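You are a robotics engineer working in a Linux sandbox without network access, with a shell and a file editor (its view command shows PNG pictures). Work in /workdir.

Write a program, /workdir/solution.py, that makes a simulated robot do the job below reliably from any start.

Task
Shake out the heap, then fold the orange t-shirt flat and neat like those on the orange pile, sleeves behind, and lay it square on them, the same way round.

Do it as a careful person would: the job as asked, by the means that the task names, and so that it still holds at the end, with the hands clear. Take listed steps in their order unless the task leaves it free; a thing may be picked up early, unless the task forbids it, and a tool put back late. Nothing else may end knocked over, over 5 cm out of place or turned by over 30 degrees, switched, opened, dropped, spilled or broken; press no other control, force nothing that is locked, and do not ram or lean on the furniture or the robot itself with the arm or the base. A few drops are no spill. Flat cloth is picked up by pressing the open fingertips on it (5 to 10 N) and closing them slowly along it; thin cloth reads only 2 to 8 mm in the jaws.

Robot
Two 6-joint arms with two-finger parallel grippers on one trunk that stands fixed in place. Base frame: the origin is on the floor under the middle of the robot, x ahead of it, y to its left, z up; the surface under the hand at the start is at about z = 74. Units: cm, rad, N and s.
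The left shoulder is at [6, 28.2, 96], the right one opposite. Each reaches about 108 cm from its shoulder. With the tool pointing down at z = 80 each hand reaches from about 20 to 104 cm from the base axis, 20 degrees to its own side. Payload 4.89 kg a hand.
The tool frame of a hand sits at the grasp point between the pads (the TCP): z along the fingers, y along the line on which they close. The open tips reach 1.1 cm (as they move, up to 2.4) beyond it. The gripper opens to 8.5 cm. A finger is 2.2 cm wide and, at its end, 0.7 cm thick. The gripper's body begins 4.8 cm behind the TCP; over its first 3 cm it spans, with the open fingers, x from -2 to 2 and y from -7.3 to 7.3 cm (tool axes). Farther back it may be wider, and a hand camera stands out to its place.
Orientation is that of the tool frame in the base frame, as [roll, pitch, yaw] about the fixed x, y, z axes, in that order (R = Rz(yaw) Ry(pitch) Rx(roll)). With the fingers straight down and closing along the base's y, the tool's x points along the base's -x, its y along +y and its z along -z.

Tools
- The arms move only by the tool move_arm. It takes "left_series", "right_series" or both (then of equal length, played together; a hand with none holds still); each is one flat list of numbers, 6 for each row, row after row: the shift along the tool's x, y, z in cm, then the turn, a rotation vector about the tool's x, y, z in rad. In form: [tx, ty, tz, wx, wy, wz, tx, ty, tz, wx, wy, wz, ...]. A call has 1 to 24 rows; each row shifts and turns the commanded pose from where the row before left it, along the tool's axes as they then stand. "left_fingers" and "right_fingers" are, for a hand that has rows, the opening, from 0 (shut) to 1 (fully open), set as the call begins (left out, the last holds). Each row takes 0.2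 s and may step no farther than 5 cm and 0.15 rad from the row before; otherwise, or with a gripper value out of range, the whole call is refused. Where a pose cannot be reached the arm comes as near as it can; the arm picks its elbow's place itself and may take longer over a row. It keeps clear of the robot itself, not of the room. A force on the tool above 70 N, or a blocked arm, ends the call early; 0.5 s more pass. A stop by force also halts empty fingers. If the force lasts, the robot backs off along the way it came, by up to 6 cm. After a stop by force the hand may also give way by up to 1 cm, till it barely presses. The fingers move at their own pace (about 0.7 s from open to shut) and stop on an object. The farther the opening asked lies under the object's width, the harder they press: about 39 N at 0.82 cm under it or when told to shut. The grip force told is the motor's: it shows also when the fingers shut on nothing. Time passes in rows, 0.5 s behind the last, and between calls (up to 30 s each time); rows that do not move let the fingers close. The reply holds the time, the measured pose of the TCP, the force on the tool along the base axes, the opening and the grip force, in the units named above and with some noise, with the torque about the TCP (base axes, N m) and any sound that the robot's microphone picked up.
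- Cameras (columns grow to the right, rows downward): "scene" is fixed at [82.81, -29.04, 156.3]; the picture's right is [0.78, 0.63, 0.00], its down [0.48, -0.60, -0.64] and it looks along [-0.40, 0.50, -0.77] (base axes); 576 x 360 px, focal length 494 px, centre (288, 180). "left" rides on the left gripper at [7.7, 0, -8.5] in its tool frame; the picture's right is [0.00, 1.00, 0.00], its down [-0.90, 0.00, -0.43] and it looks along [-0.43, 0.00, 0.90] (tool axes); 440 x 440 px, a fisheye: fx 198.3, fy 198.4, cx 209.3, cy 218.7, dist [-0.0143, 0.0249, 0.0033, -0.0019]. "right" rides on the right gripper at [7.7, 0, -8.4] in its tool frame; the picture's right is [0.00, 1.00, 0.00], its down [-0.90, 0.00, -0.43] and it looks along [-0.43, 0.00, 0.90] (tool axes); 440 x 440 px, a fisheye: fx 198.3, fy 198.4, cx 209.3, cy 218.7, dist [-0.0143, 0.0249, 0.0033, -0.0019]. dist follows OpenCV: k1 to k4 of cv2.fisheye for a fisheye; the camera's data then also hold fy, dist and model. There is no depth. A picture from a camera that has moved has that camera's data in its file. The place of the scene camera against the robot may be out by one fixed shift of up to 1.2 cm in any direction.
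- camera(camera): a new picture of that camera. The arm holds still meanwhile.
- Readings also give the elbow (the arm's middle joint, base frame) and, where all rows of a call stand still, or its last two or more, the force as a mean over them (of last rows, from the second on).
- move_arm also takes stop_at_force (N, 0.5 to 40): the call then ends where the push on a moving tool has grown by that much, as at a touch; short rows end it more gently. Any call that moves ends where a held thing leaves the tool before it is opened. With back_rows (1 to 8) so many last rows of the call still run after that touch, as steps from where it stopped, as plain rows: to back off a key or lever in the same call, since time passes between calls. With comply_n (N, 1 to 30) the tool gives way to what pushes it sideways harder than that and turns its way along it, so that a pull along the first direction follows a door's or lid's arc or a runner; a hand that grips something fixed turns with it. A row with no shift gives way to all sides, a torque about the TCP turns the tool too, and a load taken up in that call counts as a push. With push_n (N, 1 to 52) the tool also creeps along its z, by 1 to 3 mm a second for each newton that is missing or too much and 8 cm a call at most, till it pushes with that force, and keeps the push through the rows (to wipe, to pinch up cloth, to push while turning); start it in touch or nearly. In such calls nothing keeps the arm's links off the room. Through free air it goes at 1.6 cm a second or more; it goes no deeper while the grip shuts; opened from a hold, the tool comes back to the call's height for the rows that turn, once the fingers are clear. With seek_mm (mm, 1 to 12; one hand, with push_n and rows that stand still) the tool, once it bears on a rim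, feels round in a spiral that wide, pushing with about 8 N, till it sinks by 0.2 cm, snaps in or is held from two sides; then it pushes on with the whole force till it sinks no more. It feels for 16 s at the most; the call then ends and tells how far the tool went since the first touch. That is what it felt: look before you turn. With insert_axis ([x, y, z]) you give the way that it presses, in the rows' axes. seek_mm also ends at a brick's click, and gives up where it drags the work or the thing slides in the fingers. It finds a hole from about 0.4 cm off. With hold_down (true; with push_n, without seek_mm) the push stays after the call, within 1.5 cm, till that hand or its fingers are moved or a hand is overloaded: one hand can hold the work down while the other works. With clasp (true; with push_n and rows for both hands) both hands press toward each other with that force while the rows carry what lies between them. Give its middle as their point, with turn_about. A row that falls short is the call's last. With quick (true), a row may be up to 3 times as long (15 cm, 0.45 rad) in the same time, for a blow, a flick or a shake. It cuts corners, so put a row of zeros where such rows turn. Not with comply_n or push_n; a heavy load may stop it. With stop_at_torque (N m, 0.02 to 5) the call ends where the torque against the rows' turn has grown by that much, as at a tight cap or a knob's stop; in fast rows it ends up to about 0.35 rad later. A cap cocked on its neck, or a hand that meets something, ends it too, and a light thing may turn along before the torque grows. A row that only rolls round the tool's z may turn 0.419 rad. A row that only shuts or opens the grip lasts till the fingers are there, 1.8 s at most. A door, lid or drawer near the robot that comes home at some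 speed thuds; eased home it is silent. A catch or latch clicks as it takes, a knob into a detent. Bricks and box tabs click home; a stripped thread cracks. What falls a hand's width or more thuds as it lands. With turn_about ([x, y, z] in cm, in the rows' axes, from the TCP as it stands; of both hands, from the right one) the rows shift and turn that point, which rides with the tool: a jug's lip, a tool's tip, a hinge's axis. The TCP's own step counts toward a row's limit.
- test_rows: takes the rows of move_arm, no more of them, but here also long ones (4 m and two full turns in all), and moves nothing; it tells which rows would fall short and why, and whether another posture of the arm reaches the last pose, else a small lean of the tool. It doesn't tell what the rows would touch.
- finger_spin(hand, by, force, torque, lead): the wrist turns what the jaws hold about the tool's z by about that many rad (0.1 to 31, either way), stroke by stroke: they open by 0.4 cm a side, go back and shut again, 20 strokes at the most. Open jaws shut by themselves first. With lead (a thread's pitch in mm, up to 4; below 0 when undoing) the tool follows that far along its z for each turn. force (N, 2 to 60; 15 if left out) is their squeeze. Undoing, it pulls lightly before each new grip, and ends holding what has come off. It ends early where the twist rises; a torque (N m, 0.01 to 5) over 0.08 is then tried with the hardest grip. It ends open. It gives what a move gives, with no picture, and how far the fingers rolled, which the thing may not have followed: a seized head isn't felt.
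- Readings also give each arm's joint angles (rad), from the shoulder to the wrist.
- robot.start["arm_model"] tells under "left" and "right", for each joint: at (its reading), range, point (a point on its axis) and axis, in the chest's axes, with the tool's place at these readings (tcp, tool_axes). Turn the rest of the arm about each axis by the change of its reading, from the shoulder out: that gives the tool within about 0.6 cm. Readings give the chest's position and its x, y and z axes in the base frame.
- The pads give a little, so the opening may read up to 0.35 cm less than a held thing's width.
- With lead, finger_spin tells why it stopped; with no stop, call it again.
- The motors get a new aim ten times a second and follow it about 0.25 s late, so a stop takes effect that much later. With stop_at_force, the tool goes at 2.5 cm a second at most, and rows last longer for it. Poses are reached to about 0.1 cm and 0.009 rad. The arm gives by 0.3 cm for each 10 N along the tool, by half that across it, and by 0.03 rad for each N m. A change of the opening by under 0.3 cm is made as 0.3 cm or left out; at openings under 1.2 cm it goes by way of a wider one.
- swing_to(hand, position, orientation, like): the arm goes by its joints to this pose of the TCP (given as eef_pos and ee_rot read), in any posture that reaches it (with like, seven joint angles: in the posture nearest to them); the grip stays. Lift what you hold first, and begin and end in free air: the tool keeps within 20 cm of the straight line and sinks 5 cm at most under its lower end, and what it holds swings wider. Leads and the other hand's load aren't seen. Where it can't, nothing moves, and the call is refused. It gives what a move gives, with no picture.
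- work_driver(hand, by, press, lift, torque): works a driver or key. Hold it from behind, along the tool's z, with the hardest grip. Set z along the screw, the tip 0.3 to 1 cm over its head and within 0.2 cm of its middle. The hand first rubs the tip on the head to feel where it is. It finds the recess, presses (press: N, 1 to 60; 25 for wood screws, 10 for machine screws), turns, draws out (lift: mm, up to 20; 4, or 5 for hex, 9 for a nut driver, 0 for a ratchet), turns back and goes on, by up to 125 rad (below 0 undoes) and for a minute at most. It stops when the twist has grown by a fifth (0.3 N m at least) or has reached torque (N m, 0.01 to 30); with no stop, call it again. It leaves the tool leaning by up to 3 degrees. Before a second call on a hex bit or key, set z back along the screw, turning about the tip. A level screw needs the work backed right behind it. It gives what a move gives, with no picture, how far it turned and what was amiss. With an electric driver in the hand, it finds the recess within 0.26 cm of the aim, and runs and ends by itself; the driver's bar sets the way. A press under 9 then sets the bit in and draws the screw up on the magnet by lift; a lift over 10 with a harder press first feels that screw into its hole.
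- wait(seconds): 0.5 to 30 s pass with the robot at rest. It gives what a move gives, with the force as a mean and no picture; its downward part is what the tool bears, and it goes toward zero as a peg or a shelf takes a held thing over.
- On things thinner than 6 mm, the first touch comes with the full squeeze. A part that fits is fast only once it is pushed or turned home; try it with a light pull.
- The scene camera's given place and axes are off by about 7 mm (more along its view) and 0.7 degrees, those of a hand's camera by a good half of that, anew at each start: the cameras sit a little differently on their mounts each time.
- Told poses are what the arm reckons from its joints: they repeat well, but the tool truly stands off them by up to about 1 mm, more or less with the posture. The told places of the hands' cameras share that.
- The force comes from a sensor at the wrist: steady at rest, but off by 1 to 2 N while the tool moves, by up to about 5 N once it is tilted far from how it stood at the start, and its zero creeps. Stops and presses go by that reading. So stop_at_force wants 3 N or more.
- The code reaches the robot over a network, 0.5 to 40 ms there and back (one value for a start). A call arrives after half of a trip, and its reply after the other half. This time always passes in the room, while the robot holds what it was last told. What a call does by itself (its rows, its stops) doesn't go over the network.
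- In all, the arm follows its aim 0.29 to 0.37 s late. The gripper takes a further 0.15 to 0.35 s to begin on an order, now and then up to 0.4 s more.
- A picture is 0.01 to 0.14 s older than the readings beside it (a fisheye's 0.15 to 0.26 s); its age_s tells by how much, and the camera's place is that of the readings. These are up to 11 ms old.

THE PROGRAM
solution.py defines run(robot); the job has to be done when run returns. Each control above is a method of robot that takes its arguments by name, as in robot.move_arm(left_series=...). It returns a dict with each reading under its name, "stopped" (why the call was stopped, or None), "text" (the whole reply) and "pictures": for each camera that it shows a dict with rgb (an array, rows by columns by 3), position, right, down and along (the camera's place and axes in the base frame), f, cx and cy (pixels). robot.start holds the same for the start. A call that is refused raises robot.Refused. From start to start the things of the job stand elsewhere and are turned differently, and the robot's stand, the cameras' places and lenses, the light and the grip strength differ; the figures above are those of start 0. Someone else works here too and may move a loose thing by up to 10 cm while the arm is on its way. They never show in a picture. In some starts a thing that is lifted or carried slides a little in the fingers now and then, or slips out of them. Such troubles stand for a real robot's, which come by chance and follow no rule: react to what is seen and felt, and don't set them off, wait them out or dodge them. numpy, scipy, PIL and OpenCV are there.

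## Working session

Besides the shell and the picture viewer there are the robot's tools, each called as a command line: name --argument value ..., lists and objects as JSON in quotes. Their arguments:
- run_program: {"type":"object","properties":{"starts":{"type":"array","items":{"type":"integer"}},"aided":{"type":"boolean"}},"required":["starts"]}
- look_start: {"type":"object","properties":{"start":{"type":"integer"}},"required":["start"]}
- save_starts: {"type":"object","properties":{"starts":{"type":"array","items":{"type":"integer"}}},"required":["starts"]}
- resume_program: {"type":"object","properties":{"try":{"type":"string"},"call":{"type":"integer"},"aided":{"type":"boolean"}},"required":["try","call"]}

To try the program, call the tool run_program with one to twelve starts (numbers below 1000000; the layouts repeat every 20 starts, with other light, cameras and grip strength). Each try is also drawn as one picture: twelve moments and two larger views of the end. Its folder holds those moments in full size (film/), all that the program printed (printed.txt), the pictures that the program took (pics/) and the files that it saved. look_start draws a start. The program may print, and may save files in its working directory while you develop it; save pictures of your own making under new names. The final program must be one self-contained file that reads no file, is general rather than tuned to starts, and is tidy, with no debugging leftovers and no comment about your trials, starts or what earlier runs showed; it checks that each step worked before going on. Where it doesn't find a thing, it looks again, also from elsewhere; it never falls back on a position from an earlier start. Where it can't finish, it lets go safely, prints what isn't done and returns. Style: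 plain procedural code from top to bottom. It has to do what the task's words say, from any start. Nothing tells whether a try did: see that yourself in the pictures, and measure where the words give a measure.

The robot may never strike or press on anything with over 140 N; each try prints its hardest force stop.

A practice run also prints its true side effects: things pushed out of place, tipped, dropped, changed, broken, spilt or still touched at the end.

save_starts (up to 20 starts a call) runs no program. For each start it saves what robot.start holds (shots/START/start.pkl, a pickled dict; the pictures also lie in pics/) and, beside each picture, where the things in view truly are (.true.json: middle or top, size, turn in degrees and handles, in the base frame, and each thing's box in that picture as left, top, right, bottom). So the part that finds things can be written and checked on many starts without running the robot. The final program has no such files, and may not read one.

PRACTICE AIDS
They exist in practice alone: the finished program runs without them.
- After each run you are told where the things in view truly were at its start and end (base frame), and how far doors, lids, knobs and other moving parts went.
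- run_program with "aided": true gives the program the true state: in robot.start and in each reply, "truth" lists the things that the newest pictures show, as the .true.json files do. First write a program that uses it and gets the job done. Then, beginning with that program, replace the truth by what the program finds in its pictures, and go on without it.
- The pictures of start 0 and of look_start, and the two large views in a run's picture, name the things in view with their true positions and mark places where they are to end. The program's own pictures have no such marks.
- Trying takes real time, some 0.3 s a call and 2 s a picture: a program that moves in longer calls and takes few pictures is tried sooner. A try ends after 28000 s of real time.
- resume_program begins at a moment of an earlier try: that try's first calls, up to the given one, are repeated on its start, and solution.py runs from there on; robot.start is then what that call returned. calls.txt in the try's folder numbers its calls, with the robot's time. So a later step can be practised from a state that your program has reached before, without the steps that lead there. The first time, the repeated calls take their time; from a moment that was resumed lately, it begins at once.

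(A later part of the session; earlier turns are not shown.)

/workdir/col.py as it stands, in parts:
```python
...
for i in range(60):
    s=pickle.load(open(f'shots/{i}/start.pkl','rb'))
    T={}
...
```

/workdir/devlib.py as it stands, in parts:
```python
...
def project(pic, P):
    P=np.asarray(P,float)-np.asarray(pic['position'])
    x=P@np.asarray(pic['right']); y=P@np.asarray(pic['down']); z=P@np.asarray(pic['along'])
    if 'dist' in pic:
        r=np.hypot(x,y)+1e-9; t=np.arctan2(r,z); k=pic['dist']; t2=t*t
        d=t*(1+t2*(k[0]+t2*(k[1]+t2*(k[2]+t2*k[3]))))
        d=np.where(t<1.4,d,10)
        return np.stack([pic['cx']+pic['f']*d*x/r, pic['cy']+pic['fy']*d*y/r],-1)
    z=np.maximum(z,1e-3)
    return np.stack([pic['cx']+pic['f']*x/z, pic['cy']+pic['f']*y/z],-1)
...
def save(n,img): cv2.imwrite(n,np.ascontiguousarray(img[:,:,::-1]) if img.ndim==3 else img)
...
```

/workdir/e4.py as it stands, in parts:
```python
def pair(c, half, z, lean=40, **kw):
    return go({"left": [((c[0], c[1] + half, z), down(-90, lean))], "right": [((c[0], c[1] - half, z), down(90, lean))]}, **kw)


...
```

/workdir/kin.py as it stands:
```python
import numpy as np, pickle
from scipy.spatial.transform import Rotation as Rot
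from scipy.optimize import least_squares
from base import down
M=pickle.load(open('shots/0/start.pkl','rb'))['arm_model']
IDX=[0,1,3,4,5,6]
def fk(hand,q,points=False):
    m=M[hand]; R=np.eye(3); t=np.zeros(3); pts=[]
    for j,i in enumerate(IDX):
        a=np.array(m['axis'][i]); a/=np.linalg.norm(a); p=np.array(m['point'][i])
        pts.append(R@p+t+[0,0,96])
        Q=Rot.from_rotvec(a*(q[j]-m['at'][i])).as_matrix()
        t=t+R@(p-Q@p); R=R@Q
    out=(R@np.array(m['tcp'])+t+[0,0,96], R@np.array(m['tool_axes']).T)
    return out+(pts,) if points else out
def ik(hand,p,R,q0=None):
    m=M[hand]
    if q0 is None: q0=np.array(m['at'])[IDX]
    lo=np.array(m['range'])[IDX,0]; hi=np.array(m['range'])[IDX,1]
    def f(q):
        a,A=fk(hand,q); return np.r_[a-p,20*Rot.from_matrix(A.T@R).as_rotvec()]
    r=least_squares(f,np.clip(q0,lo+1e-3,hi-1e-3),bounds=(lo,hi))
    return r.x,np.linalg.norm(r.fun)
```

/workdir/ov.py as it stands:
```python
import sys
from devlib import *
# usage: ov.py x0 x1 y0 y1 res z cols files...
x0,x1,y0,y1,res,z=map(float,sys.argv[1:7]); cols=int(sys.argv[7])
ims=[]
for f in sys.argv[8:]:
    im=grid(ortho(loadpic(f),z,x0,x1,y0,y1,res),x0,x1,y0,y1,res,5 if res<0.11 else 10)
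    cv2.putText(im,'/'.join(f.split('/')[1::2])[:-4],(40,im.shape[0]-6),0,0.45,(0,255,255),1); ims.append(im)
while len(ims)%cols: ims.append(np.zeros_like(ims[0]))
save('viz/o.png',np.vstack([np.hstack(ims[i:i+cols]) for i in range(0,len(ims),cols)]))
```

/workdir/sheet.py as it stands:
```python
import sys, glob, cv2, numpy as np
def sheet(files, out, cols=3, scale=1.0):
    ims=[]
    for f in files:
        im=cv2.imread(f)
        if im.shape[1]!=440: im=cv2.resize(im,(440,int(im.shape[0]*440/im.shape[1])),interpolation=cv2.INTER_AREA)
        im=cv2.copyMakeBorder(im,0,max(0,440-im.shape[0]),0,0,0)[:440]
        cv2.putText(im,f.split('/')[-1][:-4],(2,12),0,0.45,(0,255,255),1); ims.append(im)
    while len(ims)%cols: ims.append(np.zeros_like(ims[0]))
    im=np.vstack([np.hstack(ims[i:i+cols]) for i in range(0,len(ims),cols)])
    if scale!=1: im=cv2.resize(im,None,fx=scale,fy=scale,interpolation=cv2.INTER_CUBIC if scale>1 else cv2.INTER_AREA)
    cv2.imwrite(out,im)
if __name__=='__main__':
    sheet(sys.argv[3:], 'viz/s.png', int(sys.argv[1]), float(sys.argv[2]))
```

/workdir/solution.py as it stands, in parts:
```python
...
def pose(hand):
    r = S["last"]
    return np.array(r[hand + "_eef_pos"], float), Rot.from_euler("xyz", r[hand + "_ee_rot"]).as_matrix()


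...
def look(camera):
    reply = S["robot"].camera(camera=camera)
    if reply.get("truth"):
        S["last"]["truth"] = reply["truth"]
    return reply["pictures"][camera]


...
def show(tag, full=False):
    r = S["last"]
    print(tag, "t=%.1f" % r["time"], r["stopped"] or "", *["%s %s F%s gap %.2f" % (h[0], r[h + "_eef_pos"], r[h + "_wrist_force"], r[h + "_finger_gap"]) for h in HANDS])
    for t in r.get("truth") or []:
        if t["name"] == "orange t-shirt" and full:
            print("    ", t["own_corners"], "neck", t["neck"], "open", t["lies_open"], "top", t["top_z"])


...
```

```bash
cd /workdir
cat > core.py <<'EOF'
"""Shake out a heaped orange t-shirt, fold it and lay it on the pile of folded ones."""
import cv2
import numpy as np
from scipy.spatial.transform import Rotation

HANDS = ("left", "right")
SIDE = {"left": 1, "right": -1}
TABLE = 74.0
FULL_GAP = 8.5
EMPTY_GAP = 0.08

# The top-down map of the table: its first cell, its cell size and its cells' places.
MAP_ORIGIN = np.array([12.0, -55.0])
CELL = 0.25
MAP_XY = MAP_ORIGIN + CELL * np.stack(np.mgrid[0:400, 0:520], -1)

# The spread-out shirt, measured from the middle of its hem.
HALF_WIDTH = 15.7
LENGTH = 43.0
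TOP_EDGE = np.array([[41.3, 0.0], [42.4, 5.3], [40.6, 7.5], [39.7, 9.4], [38.8, 12.0]])

state = {}


class Setback(Exception):
    """A step did not work out."""


# ---------------------------------------------------------------- geometry

def unit(v):
    return np.asarray(v, float) / (np.linalg.norm(v) + 1e-9)


def across(v):
    """The level direction a quarter turn to the left of v."""
    return np.array([-v[1], v[0]])


def heading(v):
    return np.degrees(np.arctan2(v[1], v[0]))


def at_height(xy, z):
    return np.array([xy[0], xy[1], z], float)


def tool_down(yaw=0.0, lean=(0.0, 0.0)):
    """Fingers down and turned by yaw; then pointed toward the level vector lean, by its length in degrees."""
    tilt = Rotation.from_rotvec(np.radians([lean[1], -lean[0], 0.0]))
    return (tilt * Rotation.from_euler("z", yaw, degrees=True)).as_matrix() @ np.diag([-1.0, 1.0, -1.0])


def tip_reach(gap):
    """How far the fingertips stand beyond the TCP at this opening."""
    return np.sqrt(5.715 ** 2 - (gap / 2 - 0.55) ** 2) - 3.29


def tips_at(xy, height, axes, gap=0.0):
    """The pose with the fingertips' middle over xy and their lowest corner at this height over the table."""
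    drop = 1.1 * abs(axes[2, 0]) + (gap / 2 + 0.7) * abs(axes[2, 1])
    return at_height(xy, TABLE + height + drop) - tip_reach(gap) * axes[:, 2], axes


# ---------------------------------------------------------------- motion

def reading(hand, name):
    return np.array(state["reply"][f"{hand}_{name}"], float)


def measured_pose(hand):
    return reading(hand, "eef_pos"), Rotation.from_euler("xyz", reading(hand, "ee_rot")).as_matrix()


def turn_between(a, b):
    return Rotation.from_matrix(a.T @ b).as_rotvec()


def play(tracks, gaps=None, **options):
    """Send each hand through its list of poses, one pose a row."""
    count = len(next(iter(tracks.values())))
    for first in range(0, count, 24):
        call = dict(options)
        for hand, track in tracks.items():
            place, axes = state["aim"][hand]
            rows = []
            for next_place, next_axes in track[first:first + 24]:
                rows += [*(axes.T @ (next_place - place)), *turn_between(axes, next_axes)]
                place, axes = next_place, next_axes
            call[f"{hand}_series"] = [float(v) for v in rows]
            state["aim"][hand] = place, axes
            if gaps and hand in gaps:
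                call[f"{hand}_fingers"] = float(gaps[hand] / FULL_GAP)
        state["reply"] = state["robot"].move_arm(**call)
        stopped = state["reply"]["stopped"]
        for hand in tracks:
            place, axes = measured_pose(hand)
            missed = np.linalg.norm(place - state["aim"][hand][0]) > 0.7
            if missed:
                print("MISSED", hand, state["aim"][hand][0].round(1), place, state["reply"]["text"][:200].split("time:")[0])
            if stopped or missed or "push_n" in options:
                state["aim"][hand] = place, axes
        if stopped:
            raise Setback(f"the move was stopped: {stopped}")


def move(ways, gaps=None, step=4.5, **options):
    """Move the hands together in straight lines through their poses, step cm a row at most."""
    turn = min(0.44, step * 0.033) if step > 5 else 0.145
    if step > 5:
        options["quick"] = True
    here = {hand: state["aim"][hand] for hand in ways}
    tracks = {hand: [] for hand in ways}
    for leg in zip(*ways.values()):
        there = dict(zip(ways, leg))
        turns = {hand: turn_between(here[hand][1], there[hand][1]) for hand in ways}
        rows = int(np.ceil(max(1, *(np.linalg.norm(there[hand][0] - here[hand][0]) / step for hand in ways),
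                               *(np.linalg.norm(turns[hand]) / turn for hand in ways))))
        for hand in ways:
            (place, axes), goal = here[hand], there[hand][0]
            tracks[hand] += [(place + (goal - place) * k / rows, axes @ Rotation.from_rotvec(turns[hand] * k / rows).as_matrix())
                             for k in range(1, rows + 1)]
        here = there
    play(tracks, gaps, **options)


def shifted(hand, shift):
    place, axes = state["aim"][hand]
    return place + shift, axes


def set_fingers(hands, gap, **options):
    play({hand: [state["aim"][hand]] for hand in hands}, {hand: gap for hand in hands}, **options)


def holding(hand):
    return reading(hand, "finger_gap") > EMPTY_GAP


def check_hold(hands):
    for hand in hands:
        if not holding(hand):
            raise Setback(f"the {hand} hand holds no cloth")


def pinch(grips, gap=4.2):
    """Press the open fingertips on the cloth at each hand's (place, axes) and close them along it."""
    gaps = {hand: gap for hand in grips}
    move({hand: [tips_at(xy, 13, axes, gap)] for hand, (xy, axes) in grips.items()}, gaps, step=9)
    move({hand: [tips_at(xy, 1.8, axes, gap), tips_at(xy, 0.4, axes, gap)] for hand, (xy, axes) in grips.items()})
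    trace("down")
    set_fingers(grips, 0, push_n=6)
    trace("shut")
    check_hold(grips)


# ---------------------------------------------------------------- vision

def picture(camera):
    return state["robot"].camera(camera=camera)["pictures"][camera]


def project(pic, points):
    """The pixels of points in a hand camera's picture, and whether each is in view ahead of the fingers."""
    rays = points - np.asarray(pic["position"])
    x, y, z = (rays @ np.asarray(pic[name]) for name in ("right", "down", "along"))
    radius = np.hypot(x, y) + 1e-9
    angle = np.arctan2(radius, z)
    scale = angle * np.polyval([*pic["dist"][::-1], 1.0], angle ** 2) / radius
    pixels = np.stack([pic["cx"] + pic["f"] * scale * x, pic["cy"] + pic["fy"] * scale * y], -1)
    inside = np.all((pixels > 3) & (pixels < np.array(pic["rgb"].shape[1::-1]) - 4), -1)
    return pixels.astype(np.float32), inside & (angle < 1.03) & (y < 0.1 * z)


def disc(radius):
    size = 2 * int(round(radius / CELL)) + 1
    return cv2.getStructuringElement(cv2.MORPH_ELLIPSE, (size, size))


def morph(mask, operation, radius):
    return cv2.morphologyEx(mask.astype(np.uint8), operation, disc(radius)) > 0


def depth_inside(mask):
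    """Each cell's distance from the mask's outline in cm, negative outside."""
    inner, outer = (cv2.distanceTransform(m.astype(np.uint8), cv2.DIST_L2, 5) for m in (mask, ~mask))
    return CELL * np.where(mask, inner - 0.5, 0.5 - outer)


def outlines(mask):
    return cv2.findContours(mask.astype(np.uint8), cv2.RETR_EXTERNAL, cv2.CHAIN_APPROX_NONE)[0]


def filled(contours):
    return cv2.drawContours(np.zeros(MAP_XY.shape[:2], np.uint8), contours, -1, 1, cv2.FILLED) > 0


def sample(layer, xy):
    """A map layer's values at these places."""
    cells = np.round((np.asarray(xy) - MAP_ORIGIN) / CELL).astype(int)
    return layer[np.clip(cells[..., 0], 0, layer.shape[0] - 1), np.clip(cells[..., 1], 0, layer.shape[1] - 1)]


def top_view(pic, height):
    """What a picture shows on the level at this height over the table, as map layers."""
    pixels, seen = project(pic, np.dstack([MAP_XY, np.full(MAP_XY.shape[:2], TABLE + height)]))
    rgb = cv2.remap(cv2.GaussianBlur(pic["rgb"], (0, 0), 0.6).astype(np.float32), pixels, None, cv2.INTER_LINEAR) + 2
    red, yellow = np.log(rgb[..., 0] / rgb[..., 1]), np.log(rgb[..., 1] / rgb[..., 2])
    grey = seen & (abs(red) < 0.15) & (abs(yellow) < 0.2) & (rgb[..., 1] > 50) & (rgb.max(-1) < 245)
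    if grey.any():
        red, yellow = red - np.median(red[grey]), yellow - np.median(yellow[grey])
    orange = seen & (red > np.where(rgb[..., 0] > 240, 0.2, 0.33)) & (red > 0.75 * yellow) & (yellow > 0.12)
    orange = morph(orange, cv2.MORPH_OPEN, 0.25)
    cloth = filled(outlines(orange))
    pale = seen & ~orange & morph(cloth, cv2.MORPH_CLOSE, 2.0)
    if orange.any():
        pale &= rgb[..., 1] > 1.35 * np.median(rgb[..., 1][orange])
    coloured = morph(seen & (red + yellow > 0.24) & (rgb[..., 0] > 25), cv2.MORPH_OPEN, 0.75)
    return {"seen": seen, "depth": depth_inside(cloth), "print": pale & cloth, "coloured": coloured}


def merged_view(pics, height):
    """The mean of several pictures' top views."""
    views = [top_view(pic, height) for pic in pics]
    count = sum(view["seen"].astype(float) for view in views)
    depth = sum(np.clip(view["depth"], -3, 3) * view["seen"] for view in views) / np.maximum(count, 1)
    return {"seen": count > 0, "cloth": (depth > 0) & (count > 0),
            "print": np.any([view["print"] for view in views], 0),
            "coloured": (count > 0) & np.all([view["coloured"] | ~view["seen"] for view in views], 0)}


def patches(view):
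    """The separate pieces of orange cloth in a view, largest first."""
    found = sorted(outlines(view["cloth"]), key=cv2.contourArea, reverse=True)
    return [filled([contour]) for contour in found if cv2.contourArea(contour) * CELL ** 2 > 80]


def outline(mask):
    return MAP_ORIGIN + CELL * max(outlines(mask), key=len)[:, 0, ::-1]


def area(mask):
    return mask.sum() * CELL ** 2


def squareness(mask):
    return area(mask) / np.prod(np.add(cv2.minAreaRect(outline(mask).astype(np.float32))[1], CELL))


def corners(mask):
    """The places where the outline juts out, each with the share of its surroundings that is cloth."""
    edge = outline(mask)
    kernel = disc(4.5).astype(np.float32)
    share = sample(cv2.filter2D(mask.astype(np.float32), -1, kernel / kernel.sum()), edge)
    found = []
    for i in np.argsort(share):
        near = np.linalg.norm(edge - edge[i], axis=1) < 3.5
        if share[i] < 0.44 and share[i] <= share[near].min() and all(np.linalg.norm(edge[i] - p) > 3.5 for p, _ in found):
            found.append((edge[i], share[i]))
    return found


def grip_point(mask, corner, radius=2.8):
    """A place just inside a corner of the cloth."""
    return MAP_XY[mask & (np.linalg.norm(MAP_XY - corner, axis=-1) < radius)].mean(0)


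def hem_candidates(mask):
    """Straight ends of the hem's width between square corners, as (misfit, middle, direction into the cloth)."""
    depth = depth_inside(mask)
    shape = np.array([[0, w] for w in np.linspace(-14, 14, 11)]
                     + [[u, side * HALF_WIDTH] for u in np.linspace(1.5, 16, 6) for side in (-1, 1)])
    points = [p for p, _ in corners(mask)]
    found = []
    for i, p in enumerate(points):
        for q in points[:i]:
            if not 26 < np.linalg.norm(p - q) < 35:
                continue
            middle, inward = (p + q) / 2, across(unit(p - q))
            if sample(depth, middle + 6 * inward) < sample(depth, middle - 6 * inward):
                inward = -inward
            misfit = abs(sample(depth, middle + shape @ [inward, across(inward)])).mean()
            found.append((misfit, middle, inward, p, q))
    return sorted(found, key=lambda candidate: candidate[0])


def top_misfit(mask, middle, inward):
    """How far the outline lies from where a spread-out shirt with this hem has its shoulders and neck."""
    shape = np.vstack([TOP_EDGE, TOP_EDGE[1:] * (1, -1)])
    return abs(sample(depth_inside(mask), middle + shape @ [inward, across(inward)])).mean()


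def shows_print(view, middle, inward):
    local = (MAP_XY[view["print"]] - middle) @ np.array([inward, across(inward)]).T
    return ((abs(local[:, 0] - 22) < 5) & (abs(local[:, 1]) < 7)).sum() * CELL ** 2 > 6


# ---------------------------------------------------------------- looking round

def look_down(middle, spread=13.0, height=42.0, pitch=0.0):
    """Hold both hands over a place, fingers open, and take their pictures."""
    axes = tool_down(0, (pitch, 0))
    move({hand: [(at_height(middle + (8.5, SIDE[hand] * spread), TABLE + height), axes)] for hand in HANDS},
         {hand: FULL_GAP for hand in HANDS}, step=10)
    move({hand: [state["aim"][hand]] for hand in HANDS})
    return [picture(hand) for hand in HANDS]


def find_work_place(view, shirt):
    """The middle of the roomiest bare stretch of table that both arms reach well."""
    blocked = (view["coloured"] & ~morph(shirt, cv2.MORPH_DILATE, 3.0)) | ~view["seen"]
    room = -depth_inside(blocked)
    xs, ys = np.meshgrid(np.arange(54.0, 61.0), np.arange(-12.0, 18.0))
    middles = np.stack([xs.ravel(), ys.ravel()], -1)
    spine = np.array([[x, 0] for x in np.arange(-4.0, 19.0, 2)])
    clearance = sample(room, middles[:, None] + spine).min(1)
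    return middles[np.argmax(clearance - 0.02 * abs(middles[:, 1]) - 0.05 * abs(middles[:, 0] - 56))]


def look_at_table():
    """Find the heap, the pile and a place to work."""
    for middle, spread, height in (((56, 3), 18, 44), ((62, 8), 26, 40), ((50, 0), 14, 50)):
        pics = look_down(np.array(middle, float), spread, height)
        move({"left": [(state["aim"]["left"][0], tool_down(0, (16, 0)))]}, step=10)
        view = merged_view(pics + [picture("left")], 2.0)
        found = sorted(patches(view)[:2], key=squareness)
        if len(found) == 2:
            state["pile"] = MAP_XY[found[1]].mean(0)
            state["work"] = find_work_place(view, found[0])
            return pics
    raise Setback("the heap and the pile were not both found")


def find_shirt(pics, height=0.8):
    view = merged_view(pics, height)
    found = [mask for mask in patches(view) if np.linalg.norm(MAP_XY[mask].mean(0) - state["pile"]) > 16]
    if not found:
        raise Setback("the shirt is not in view")
    return view, found[0]


# ---------------------------------------------------------------- shaking out

def pair_pose(middle, half, height, lean=20.0, line=(0.0, 1.0)):
    """Both hands' poses for holding cloth stretched along a line, which runs from the right hand to the left."""
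    line = np.asarray(line)
    return {hand: tips_at(middle + SIDE[hand] * half * line, height,
                          tool_down(heading(line) - 90 - 90 * SIDE[hand], -SIDE[hand] * lean * line)) for hand in HANDS}


def move_pair(poses, **options):
    move({hand: [pose[hand] for pose in poses] for hand in HANDS}, **options)


def pull_between_hands():
    return (reading("right", "wrist_force")[1] - reading("left", "wrist_force")[1]) / 2


def shake_and_lay(first, second, body=None, turn_over=False):
    """Lift the cloth by two places, stretch it, shake it and draw it out on the table.

    body is the direction in which the cloth lies from the two places; with it, the same face comes up again
    unless turn_over is set. Returns the places where the hands let go and the direction they drew in.
    """
    work = state["work"]
    middle, line = (first + second) / 2, unit(first - second)
    line = line * np.sign(line[1] + 0.012 * (middle[1] - 3) * line[0])
    half = np.linalg.norm(first - second) / 2
    lean = 20 if half < 13 else 8
    pinch({hand: (middle + SIDE[hand] * half * line, pose[1]) for hand, pose in pair_pose(middle, half, 0, lean, line).items()})

    draw = 1.0
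    if body is not None:
        draw = np.sign(body @ across(line)) * (-1 if turn_over else 1)
    start, end = work - (21 * draw, 0), work + (21 * draw, 0)
    hang = work - (8 * draw, 0)
    half = max(half - 1.0, 7.0)
    rising = [pair_pose(middle, half + 1, 4, lean, line)]
    for part in (0.33, 0.67, 1.0):
        angle = np.radians(90 + (heading(line) - 90 + 180) % 360 * (1 - part) - 180 * (1 - part))
        rising.append(pair_pose(middle + (hang - middle) * part, half, 8 + 42 * part, lean + (35 - lean) * part,
                                (np.cos(angle), np.sin(angle))))
    move_pair(rising)
    check_hold(HANDS)
    trace("lifted")

    slack = pull_between_hands()
    pull = 0.0
    while half < 27 and pull < 1.8:
        half += 1.6
        move_pair([pair_pose(hang, half, 50, 35)])
        pull = pull_between_hands() - slack
        print("  half %.1f pull %.1f" % (half, pull))
    half -= np.clip(pull / 4, 0.0, 1.6)
    check_hold(HANDS)

    flicks = [pair_pose(hang + (x, 0), half - 0.4, z, 35) for x, z in ((4, 58), (4, 58), (-3, 47), (-3, 47))]
    move_pair(flicks * 2 + [pair_pose(hang, half, 50, 35)], step=14.5)
    check_hold(HANDS)
    trace("shaken")

    move_pair([pair_pose(start - (2 * draw, 0), half, 47, 30), pair_pose(start + (3 * draw, 0), half, 39, 28),
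               pair_pose(end - (4 * draw, 0), half, 5, 15), pair_pose(end, half, 1.5, 10)])
    check_hold(HANDS)
    set_fingers(HANDS, 3.5)
    move_pair([pair_pose(end + (1.5 * draw, 0), half + 1, 10, 10)], step=9)
    return [end + (0, half), end - (0, half)], np.array([draw, 0.0])


def choose_grips(mask, last):
    """Two corners of crumpled cloth to lift it by."""
    found = corners(mask)
    if last is None:
        pairs = [(np.linalg.norm(p - q) - 15 * (a + b), p, q) for p, a in found for q, b in found]
    else:
        held, draw = last
        tail = max(found, key=lambda corner: -corner[0] @ draw - 25 * corner[1])[0]
        pairs = [(-abs(np.linalg.norm(tail - q) - 32) / 3 - 25 * b - 0.1 * (q @ draw), tail, q)
                 for q, b in found if np.linalg.norm(tail - q) > 17]
    return max(pairs, key=lambda pair: pair[0])[1:]
EOF
cat > dev.py <<'EOF'


def trace(tag):
    r = state["reply"]
    print(" ", tag, "t=%.1f" % r["time"], *["%s %s F%s gap %.2f" % (h[0], r[h + "_eef_pos"], r[h + "_wrist_force"], r[h + "_finger_gap"]) for h in HANDS])
    for t in r.get("truth") or []:
        if t["name"] == "orange t-shirt" and tag not in ("down", "shut"):
            print("      ", t["own_corners"], "neck", t["neck"], "open", t["lies_open"], "top", t["top_z"])


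def begin(robot):
    state["robot"], state["reply"] = robot, robot.start
    state["aim"] = {hand: measured_pose(hand) for hand in HANDS}
EOF
cat > m1.py <<'EOF'


def run(robot):
    begin(robot)
    pics = look_at_table()
    print("pile", state["pile"], "work", state["work"])
    last = None
    for attempt in range(4):
        view, mask = find_shirt(pics)
        hems = hem_candidates(mask)
        print("LOOK area %.0f" % area(mask), [(p.round(0).tolist(), round(float(s), 2)) for p, s in corners(mask)], [round(float(h[0]), 2) for h in hems])
        trace("look")
        try:
            if hems and hems[0][0] < 1.0:
                _, middle, inward, p, q = hems[0]
                face = shows_print(view, middle, inward)
                top = top_misfit(mask, middle, inward)
                print("HEM", middle, inward, face, top)
                if top < 1.0 and not face and abs(inward[0]) > 0.9:
                    break
                if attempt == 3:
                    break
                last = shake_and_lay(grip_point(mask, p), grip_point(mask, q), inward, face)
            else:
                if attempt == 3:
                    break
                p, q = choose_grips(mask, last)
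                print("GRIPS", p, q)
                last = shake_and_lay(grip_point(mask, p), grip_point(mask, q))
        except Setback as e:
            print("SETBACK", e)
            set_fingers(HANDS, 4)
            move({h: [shifted(h, (0, 0, 8))] for h in HANDS})
            last = None
        pics = look_down(state["work"])
EOF
cat core.py dev.py m1.py > solution.py
cat > t1.py <<'EOF'
import pickle,time,numpy as np,cv2,sys
from solution import *
from devlib import loadpic,save
def draw(view,mask=None,pts=()):
    im=np.zeros(MAP_XY.shape[:2]+(3,),np.uint8); im[view['seen']]=60; im[view['coloured']]=(90,90,160); im[view['cloth']]=(200,100,50); im[view['print']]=255
    for p in pts:
        c=((p-MAP_ORIGIN)/CELL).astype(int); cv2.circle(im,(int(c[1]),int(c[0])),4,(0,255,0),1)
    return im[::-1,::-1]
if __name__=='__main__':
    ims=[]
    for i in (0,1,5,6,24,28,35,36,49):
        s=pickle.load(open(f'shots/{i}/start.pkl','rb'))
        t=time.time(); v=merged_view([s['pictures']['left'],s['pictures']['right']],1.0); P=patches(v); t=time.time()-t
        heap=min(P,key=lambda m:np.linalg.norm(MAP_XY[m].mean(0)-(55,0)))
        print(i,round(t,2),[(area(m),round(squareness(m),2)) for m in P],find_work_place(v,heap))
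        ims.append(draw(v,pts=list(choose_grips(heap,None))))
    save('viz/t.png',np.vstack([np.hstack(ims[k:k+3]) for k in (0,3,6)]))
EOF
python3 t1.py
```

```text
0 0.19 [(np.float64(319.5625), np.float64(0.81))] [54.  0.]
1 0.16 [(np.float64(341.375), np.float64(0.79))] [54.  0.]
5 0.14 [(np.float64(306.8125), np.float64(0.78))] [54.  0.]
6 0.16 [(np.float64(324.5625), np.float64(0.75))] [54.  0.]
24 0.15 [(np.float64(332.1875), np.float64(0.82))] [54.  0.]
28 0.15 [(np.float64(306.625), np.float64(0.79))] [54.  0.]
35 0.16 [(np.float64(308.9375), np.float64(0.8))] [54.  0.]
36 0.15 [(np.float64(339.5), np.float64(0.77))] [54.  0.]
49 0.15 [(np.float64(319.5625), np.float64(0.78))] [54.  0.]
```

View /workdir/viz/t.png

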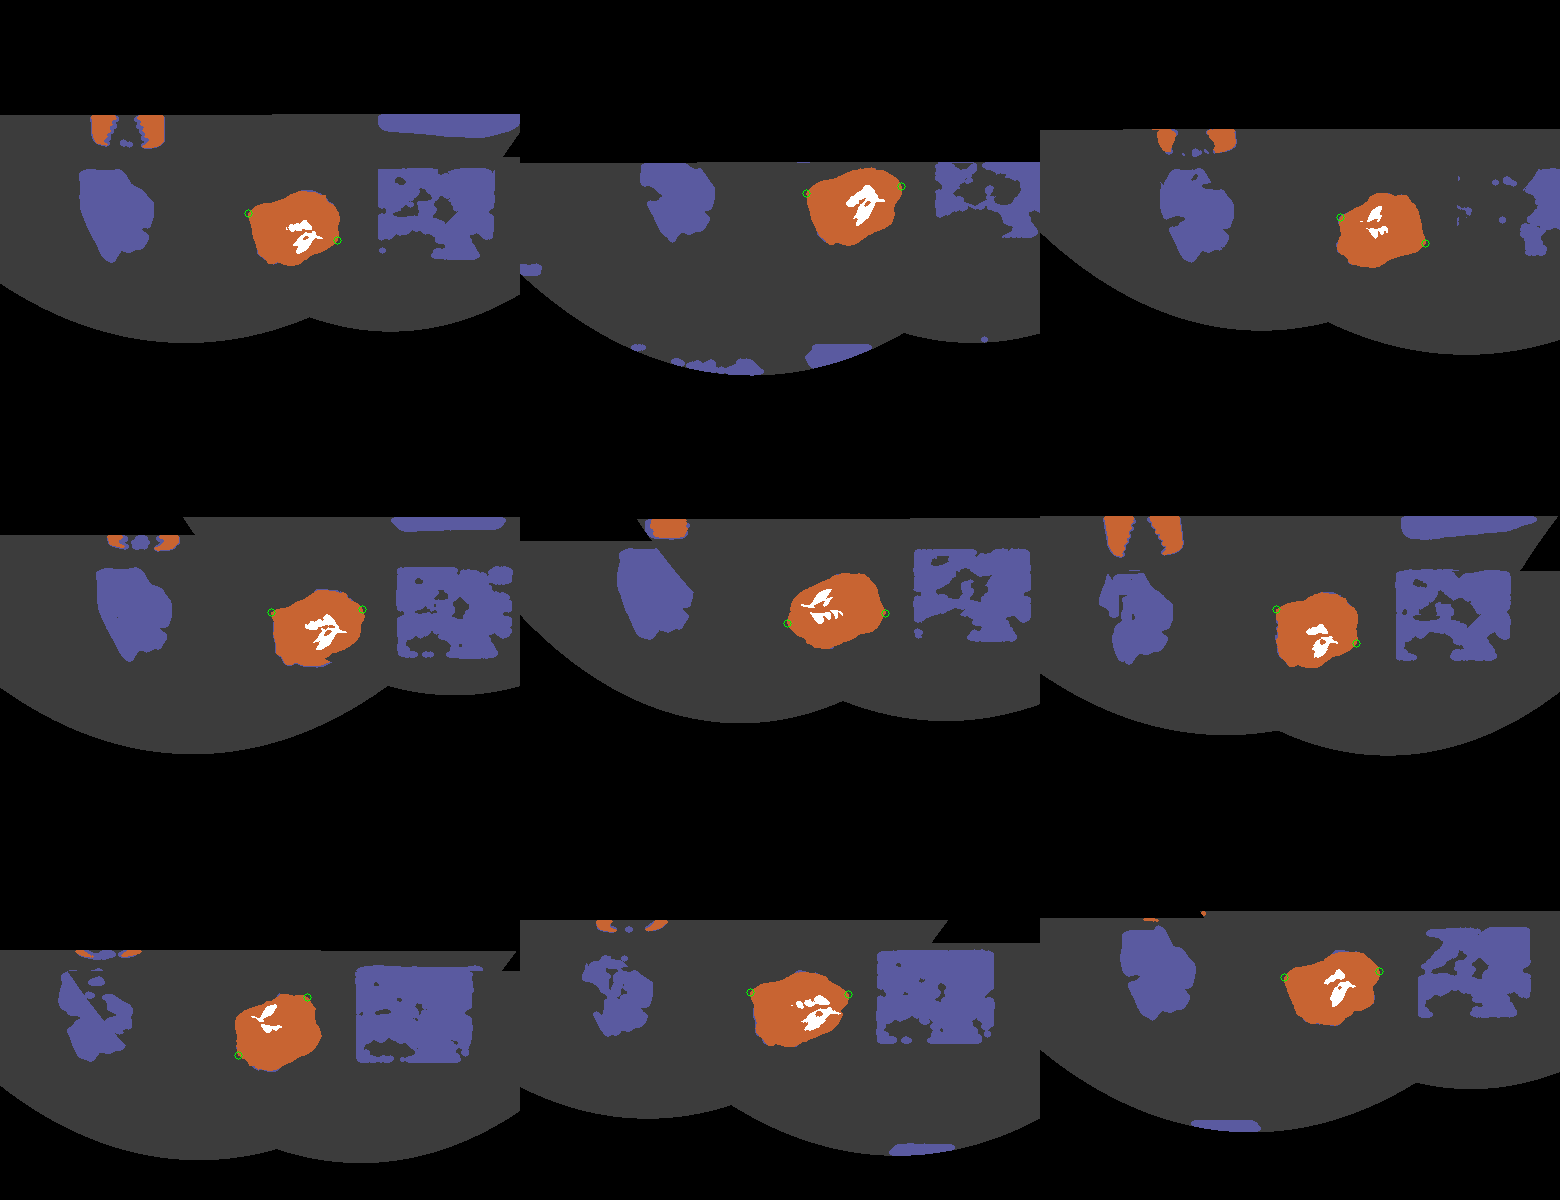

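```bash
cd /workdir; sed -i 's/red + yellow > 0.24/red + yellow > 0.19/; s/cloth = filled(outlines(orange))/cloth = filled(outlines(morph(orange, cv2.MORPH_CLOSE, 1.0)))/' core.py; cat core.py dev.py m1.py > solution.py
```

```text
(no output)
```

run_program --starts '[0,1,3,9]' --aided true

```text
start 0: the program ran to its end; ended at 39 s after 33 calls; force stops 0; side effects: none; picture: runs/011_start0/film.png
truly, at the start (base frame, cm): orange t-shirt middle [54.8, 1.5, 77.6], its own corners (two of the hem, then the upper outer ends) [[48.8, 1.3, 74.4], [54.5, 1.8, 74.3], [58.2, -7.8, 74.3], [50.5, 8.6, 74.3]], the middle of its top edge [63.2, 0.1, 74.4], 19% lying open; clamp board middle [58.5, -33.5, 76.9], turned -90.0 degrees; blue clamp bar middle [74.7, -33.5, 74.7], turned -90.0 degrees; black knob nut middle [63.0, -52.7, 74.8], turned 90.0 degrees; yellow napkin middle [57.4, 45.8, 76.1], its own corners [[53.3, 51.2, 74.0], [49.5, 39.9, 75.0], [55.0, 38.0, 74.1], [69.3, 56.1, 74.1]], 26% lying open; round blue block middle [55.0, -53.5, 74.8], turned 90.0 degrees; black knob nut middle [69.5, -52.7, 74.8], turned 90.0 degrees; shallow wooden tray middle [89.2, -34.4, 76.2], turned -94.0 degrees; folded orange t-shirt middle [85.9, 42.6, 77.1], turned -90.0 degrees
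truly, at the end (base frame, cm): orange t-shirt middle [54.8, 1.5, 77.6], its own corners (two of the hem, then the upper outer ends) [[48.8, 1.3, 74.4], [54.5, 1.8, 74.3], [58.2, -7.8, 74.3], [50.5, 8.6, 74.3]], the middle of its top edge [63.2, 0.1, 74.4], 19% lying open; yellow napkin middle [57.4, 45.8, 76.1], its own corners [[53.3, 51.2, 74.0], [49.5, 39.9, 75.0], [55.0, 38.0, 74.1], [69.3, 56.1, 74.1]], 26% lying open
 left hand holds no cloth
MISSED left [84.4 49.7 98. ] [84.34 49.63 93.99] 
MISSED right [ 74.5  27.6 100.9] [74.38 27.53 93.79] 
LOOK area 140 [([87.0, 54.0], 0.21), ([77.0, 51.0], 0.26), ([86.0, 34.0], 0.28), ([76.0, 38.0], 0.29), ([87.0, 44.0], 0.36)] []
  look t=16.9 l [64.57, 30.09, 116.04] F[-0.3, 0.7, 0.0] gap 8.51 r [64.4, 4.03, 116.01] F[0.0, -0.1, 0.2] gap 8.51
       [[48.8, 1.3, 74.4], [54.5, 1.8, 74.3], [58.2, -7.8, 74.3], [50.5, 8.6, 74.3]] neck [63.2, 0.1, 74.4] open 0.19 top 86.4
GRIPS [87.  53.5] [86.5 34. ]
MISSED left [86.  52.7 89.5] [ 75.34  41.42 102.79] 
MISSED right [85.6 34.5 89.5] [ 74.38  18.42 103.32] 
MISSED left [86.  52.7 76.9] [76.69 42.84 99.71] 
MISSED right [85.6 34.5 76.9] [ 74.96  19.28 101.77] 
  down t=20.3 l [76.69, 42.84, 99.71] F[-0.1, -0.3, 0.4] gap 4.25 r [74.96, 19.28, 101.77] F[-0.7, 0.0, 0.7] gap 4.25
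  shut t=22.5 l [76.69, 42.87, 99.57] F[0.0, -0.6, 0.4] gap 0.00 r [74.97, 19.29, 101.53] F[-0.3, 0.4, 0.2] gap 0.00
SETBACK the left hand holds no cloth
MISSED left [ 76.7  42.9 107.6] [ 76.66  42.82 103.55] 
MISSED right [ 75.   19.3 109.5] [ 74.88  19.2  102.52] 
LOOK area 136 [([76.0, 51.0], 0.26), ([86.0, 34.0], 0.27), ([75.0, 38.0], 0.28), ([86.0, 53.0], 0.29), ([87.0, 44.0], 0.33)] []
  look t=29.2 l [64.45, 30.02, 115.99] F[0.5, 0.6, -0.1] gap 8.51 r [64.48, 4.03, 115.97] F[-0.8, 0.1, 0.2] gap 8.47
       [[48.8, 1.3, 74.4], [54.5, 1.8, 74.3], [58.2, -7.8, 74.3], [50.5, 8.6, 74.3]] neck [63.2, 0.1, 74.4] open 0.19 top 86.4
GRIPS [76.5  50.75] [86.5 34. ]
MISSED left [77.6 51.1 89.5] [ 71.99  42.1  100.77] 
MISSED right [85.9 34.6 89.5] [ 73.46  17.01 104.52] 
MISSED left [77.6 51.1 76.9] [72.56 43.07 98.28] 
MISSED right [85.9 34.6 76.9] [ 73.96  17.84 102.94] 
  down t=32.9 l [72.56, 43.07, 98.28] F[-0.1, -0.3, 0.6] gap 4.22 r [73.96, 17.84, 102.94] F[-0.3, -0.3, 0.7] gap 4.22
  shut t=34.4 l [72.58, 43.06, 98.18] F[0.3, -0.4, 0.7] gap 0.00 r [73.98, 17.84, 102.94] F[-0.6, -0.3, 1.0] gap 0.00
SETBACK the left hand holds no cloth
MISSED left [ 72.6  43.1 106.2] [ 72.6   43.08 102.23] 
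MISSED right [ 74.   17.8 110.9] [ 73.88  17.74 103.81] 
LOOK area 136 [([77.0, 51.0], 0.26), ([86.0, 34.0], 0.27), ([75.0, 38.0], 0.29), ([86.0, 53.0], 0.29), ([87.0, 44.0], 0.33)] []
  look t=39.2 l [64.46, 30.02, 116.0] F[-0.1, 0.4, 0.1] gap 8.47 r [64.51, 3.98, 116.07] F[-0.6, 0.0, 1.1] gap 8.51
       [[48.8, 1.3, 74.4], [54.5, 1.8, 74.3], [58.2, -7.8, 74.3], [50.5, 8.6, 74.3]] neck [63.2, 0.1, 74.4] open 0.19 top 86.4

start 1: the program crashed; ended at 5 s after 6 calls; force stops 0; side effects: none; picture: runs/011_start1/film.png
truly, at the start (base frame, cm): orange t-shirt middle [59.8, -8.5, 77.6], its own corners (two of the hem, then the upper outer ends) [[53.8, -8.7, 74.4], [59.5, -8.1, 74.3], [63.3, -17.8, 74.3], [55.5, -1.4, 74.3]], the middle of its top edge [68.2, -9.9, 74.4], 19% lying open; clamp board middle [63.5, -43.5, 76.9], turned -90.0 degrees; blue clamp bar middle [79.7, -43.5, 74.7], turned -90.0 degrees; round blue block middle [60.0, -63.5, 74.8], turned 90.0 degrees; black knob nut middle [68.0, -62.7, 74.8], turned 90.0 degrees; yellow napkin middle [62.4, 35.8, 76.1], its own corners [[58.3, 41.2, 74.0], [54.5, 29.9, 75.0], [60.0, 28.0, 74.1], [74.3, 46.1, 74.1]], 26% lying open; black knob nut middle [74.5, -62.7, 74.8], turned 90.0 degrees
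truly, at the end (base frame, cm): orange t-shirt middle [59.8, -8.5, 77.6], its own corners (two of the hem, then the upper outer ends) [[53.8, -8.7, 74.4], [59.5, -8.1, 74.3], [63.3, -17.8, 74.3], [55.5, -1.4, 74.3]], the middle of its top edge [68.2, -9.9, 74.4], 19% lying open; yellow napkin middle [62.4, 35.8, 76.1], its own corners [[58.3, 41.2, 74.0], [54.5, 29.9, 75.0], [60.0, 28.0, 74.1], [74.3, 46.1, 74.1]], 26% lying open
pile [59.59316038 -9.09305317] work [56. 14.]
Traceback (most recent call last):
  File "solution.py", line 442, in run
    view, mask = find_shirt(pics)
                 ~~~~~~~~~~^^^^^^
  File "solution.py", line 338, in find_shirt
    raise Setback("the shirt is not in view")
<run_path>.Setback: the shirt is not in view

start 3: the program crashed; ended at 3 s after 6 calls; force stops 0; side effects: none; picture: runs/011_start3/film.png
truly, at the start (base frame, cm): orange t-shirt middle [59.1, 5.5, 77.6], its own corners (two of the hem, then the upper outer ends) [[65.2, 5.7, 74.4], [59.5, 5.2, 74.3], [55.8, 14.8, 74.3], [63.5, -1.6, 74.3]], the middle of its top edge [50.8, 6.9, 74.2], 19% lying open; yellow napkin middle [62.4, 50.8, 76.1], its own corners [[58.3, 56.2, 74.0], [54.5, 44.9, 75.0], [60.0, 43.0, 74.1], [74.3, 61.1, 74.1]], 26% lying open; clamp board middle [63.5, -28.5, 76.9], turned -90.0 degrees; blue clamp bar middle [79.7, -28.5, 74.7], turned -90.0 degrees
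truly, at the end (base frame, cm): orange t-shirt middle [59.1, 5.5, 77.6], its own corners (two of the hem, then the upper outer ends) [[65.2, 5.7, 74.4], [59.5, 5.2, 74.3], [55.8, 14.8, 74.3], [63.5, -1.6, 74.3]], the middle of its top edge [50.8, 6.9, 74.2], 19% lying open
pile [59.80493504  5.3716093 ] work [56. -9.]
Traceback (most recent call last):
  File "solution.py", line 442, in run
    view, mask = find_shirt(pics)
                 ~~~~~~~~~~^^^^^^
  File "solution.py", line 338, in find_shirt
    raise Setback("the shirt is not in view")
<run_path>.Setback: the shirt is not in view

start 9: the program crashed; ended at 4 s after 6 calls; force stops 0; side effects: none; picture: runs/011_start9/film.png
truly, at the start (base frame, cm): orange t-shirt middle [64.8, 1.5, 77.6], its own corners (two of the hem, then the upper outer ends) [[58.8, 1.3, 74.4], [64.5, 1.8, 74.3], [68.2, -7.8, 74.3], [60.5, 8.6, 74.3]], the middle of its top edge [73.2, 0.1, 74.4], 19% lying open; yellow napkin middle [67.4, 45.8, 76.1], its own corners [[63.3, 51.2, 74.0], [59.5, 39.9, 75.0], [65.0, 38.0, 74.1], [79.3, 56.1, 74.1]], 26% lying open; folded orange t-shirt middle [93.3, 43.9, 77.1], turned -80.0 degrees; folded orange t-shirt middle [94.4, 45.1, 75.0], turned -83.0 degrees; clamp board middle [68.5, -33.5, 76.9], turned -90.0 degrees
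truly, at the end (base frame, cm): orange t-shirt middle [64.8, 1.5, 77.6], its own corners (two of the hem, then the upper outer ends) [[58.8, 1.3, 74.4], [64.5, 1.8, 74.3], [68.2, -7.8, 74.3], [60.5, 8.6, 74.3]], the middle of its top edge [73.2, 0.1, 74.4], 19% lying open
pile [65.26702104  0.96409183] work [56. 17.]
Traceback (most recent call last):
  File "solution.py", line 442, in run
    view, mask = find_shirt(pics)
                 ~~~~~~~~~~^^^^^^
  File "solution.py", line 338, in find_shirt
    raise Setback("the shirt is not in view")
<run_path>.Setback: the shirt is not in view
```

```bash
cd /workdir; ls -la --time-style=full-iso runs/009*/printed.txt
```

```text
ls: cannot access 'runs/009*/printed.txt': No such file or directory
```

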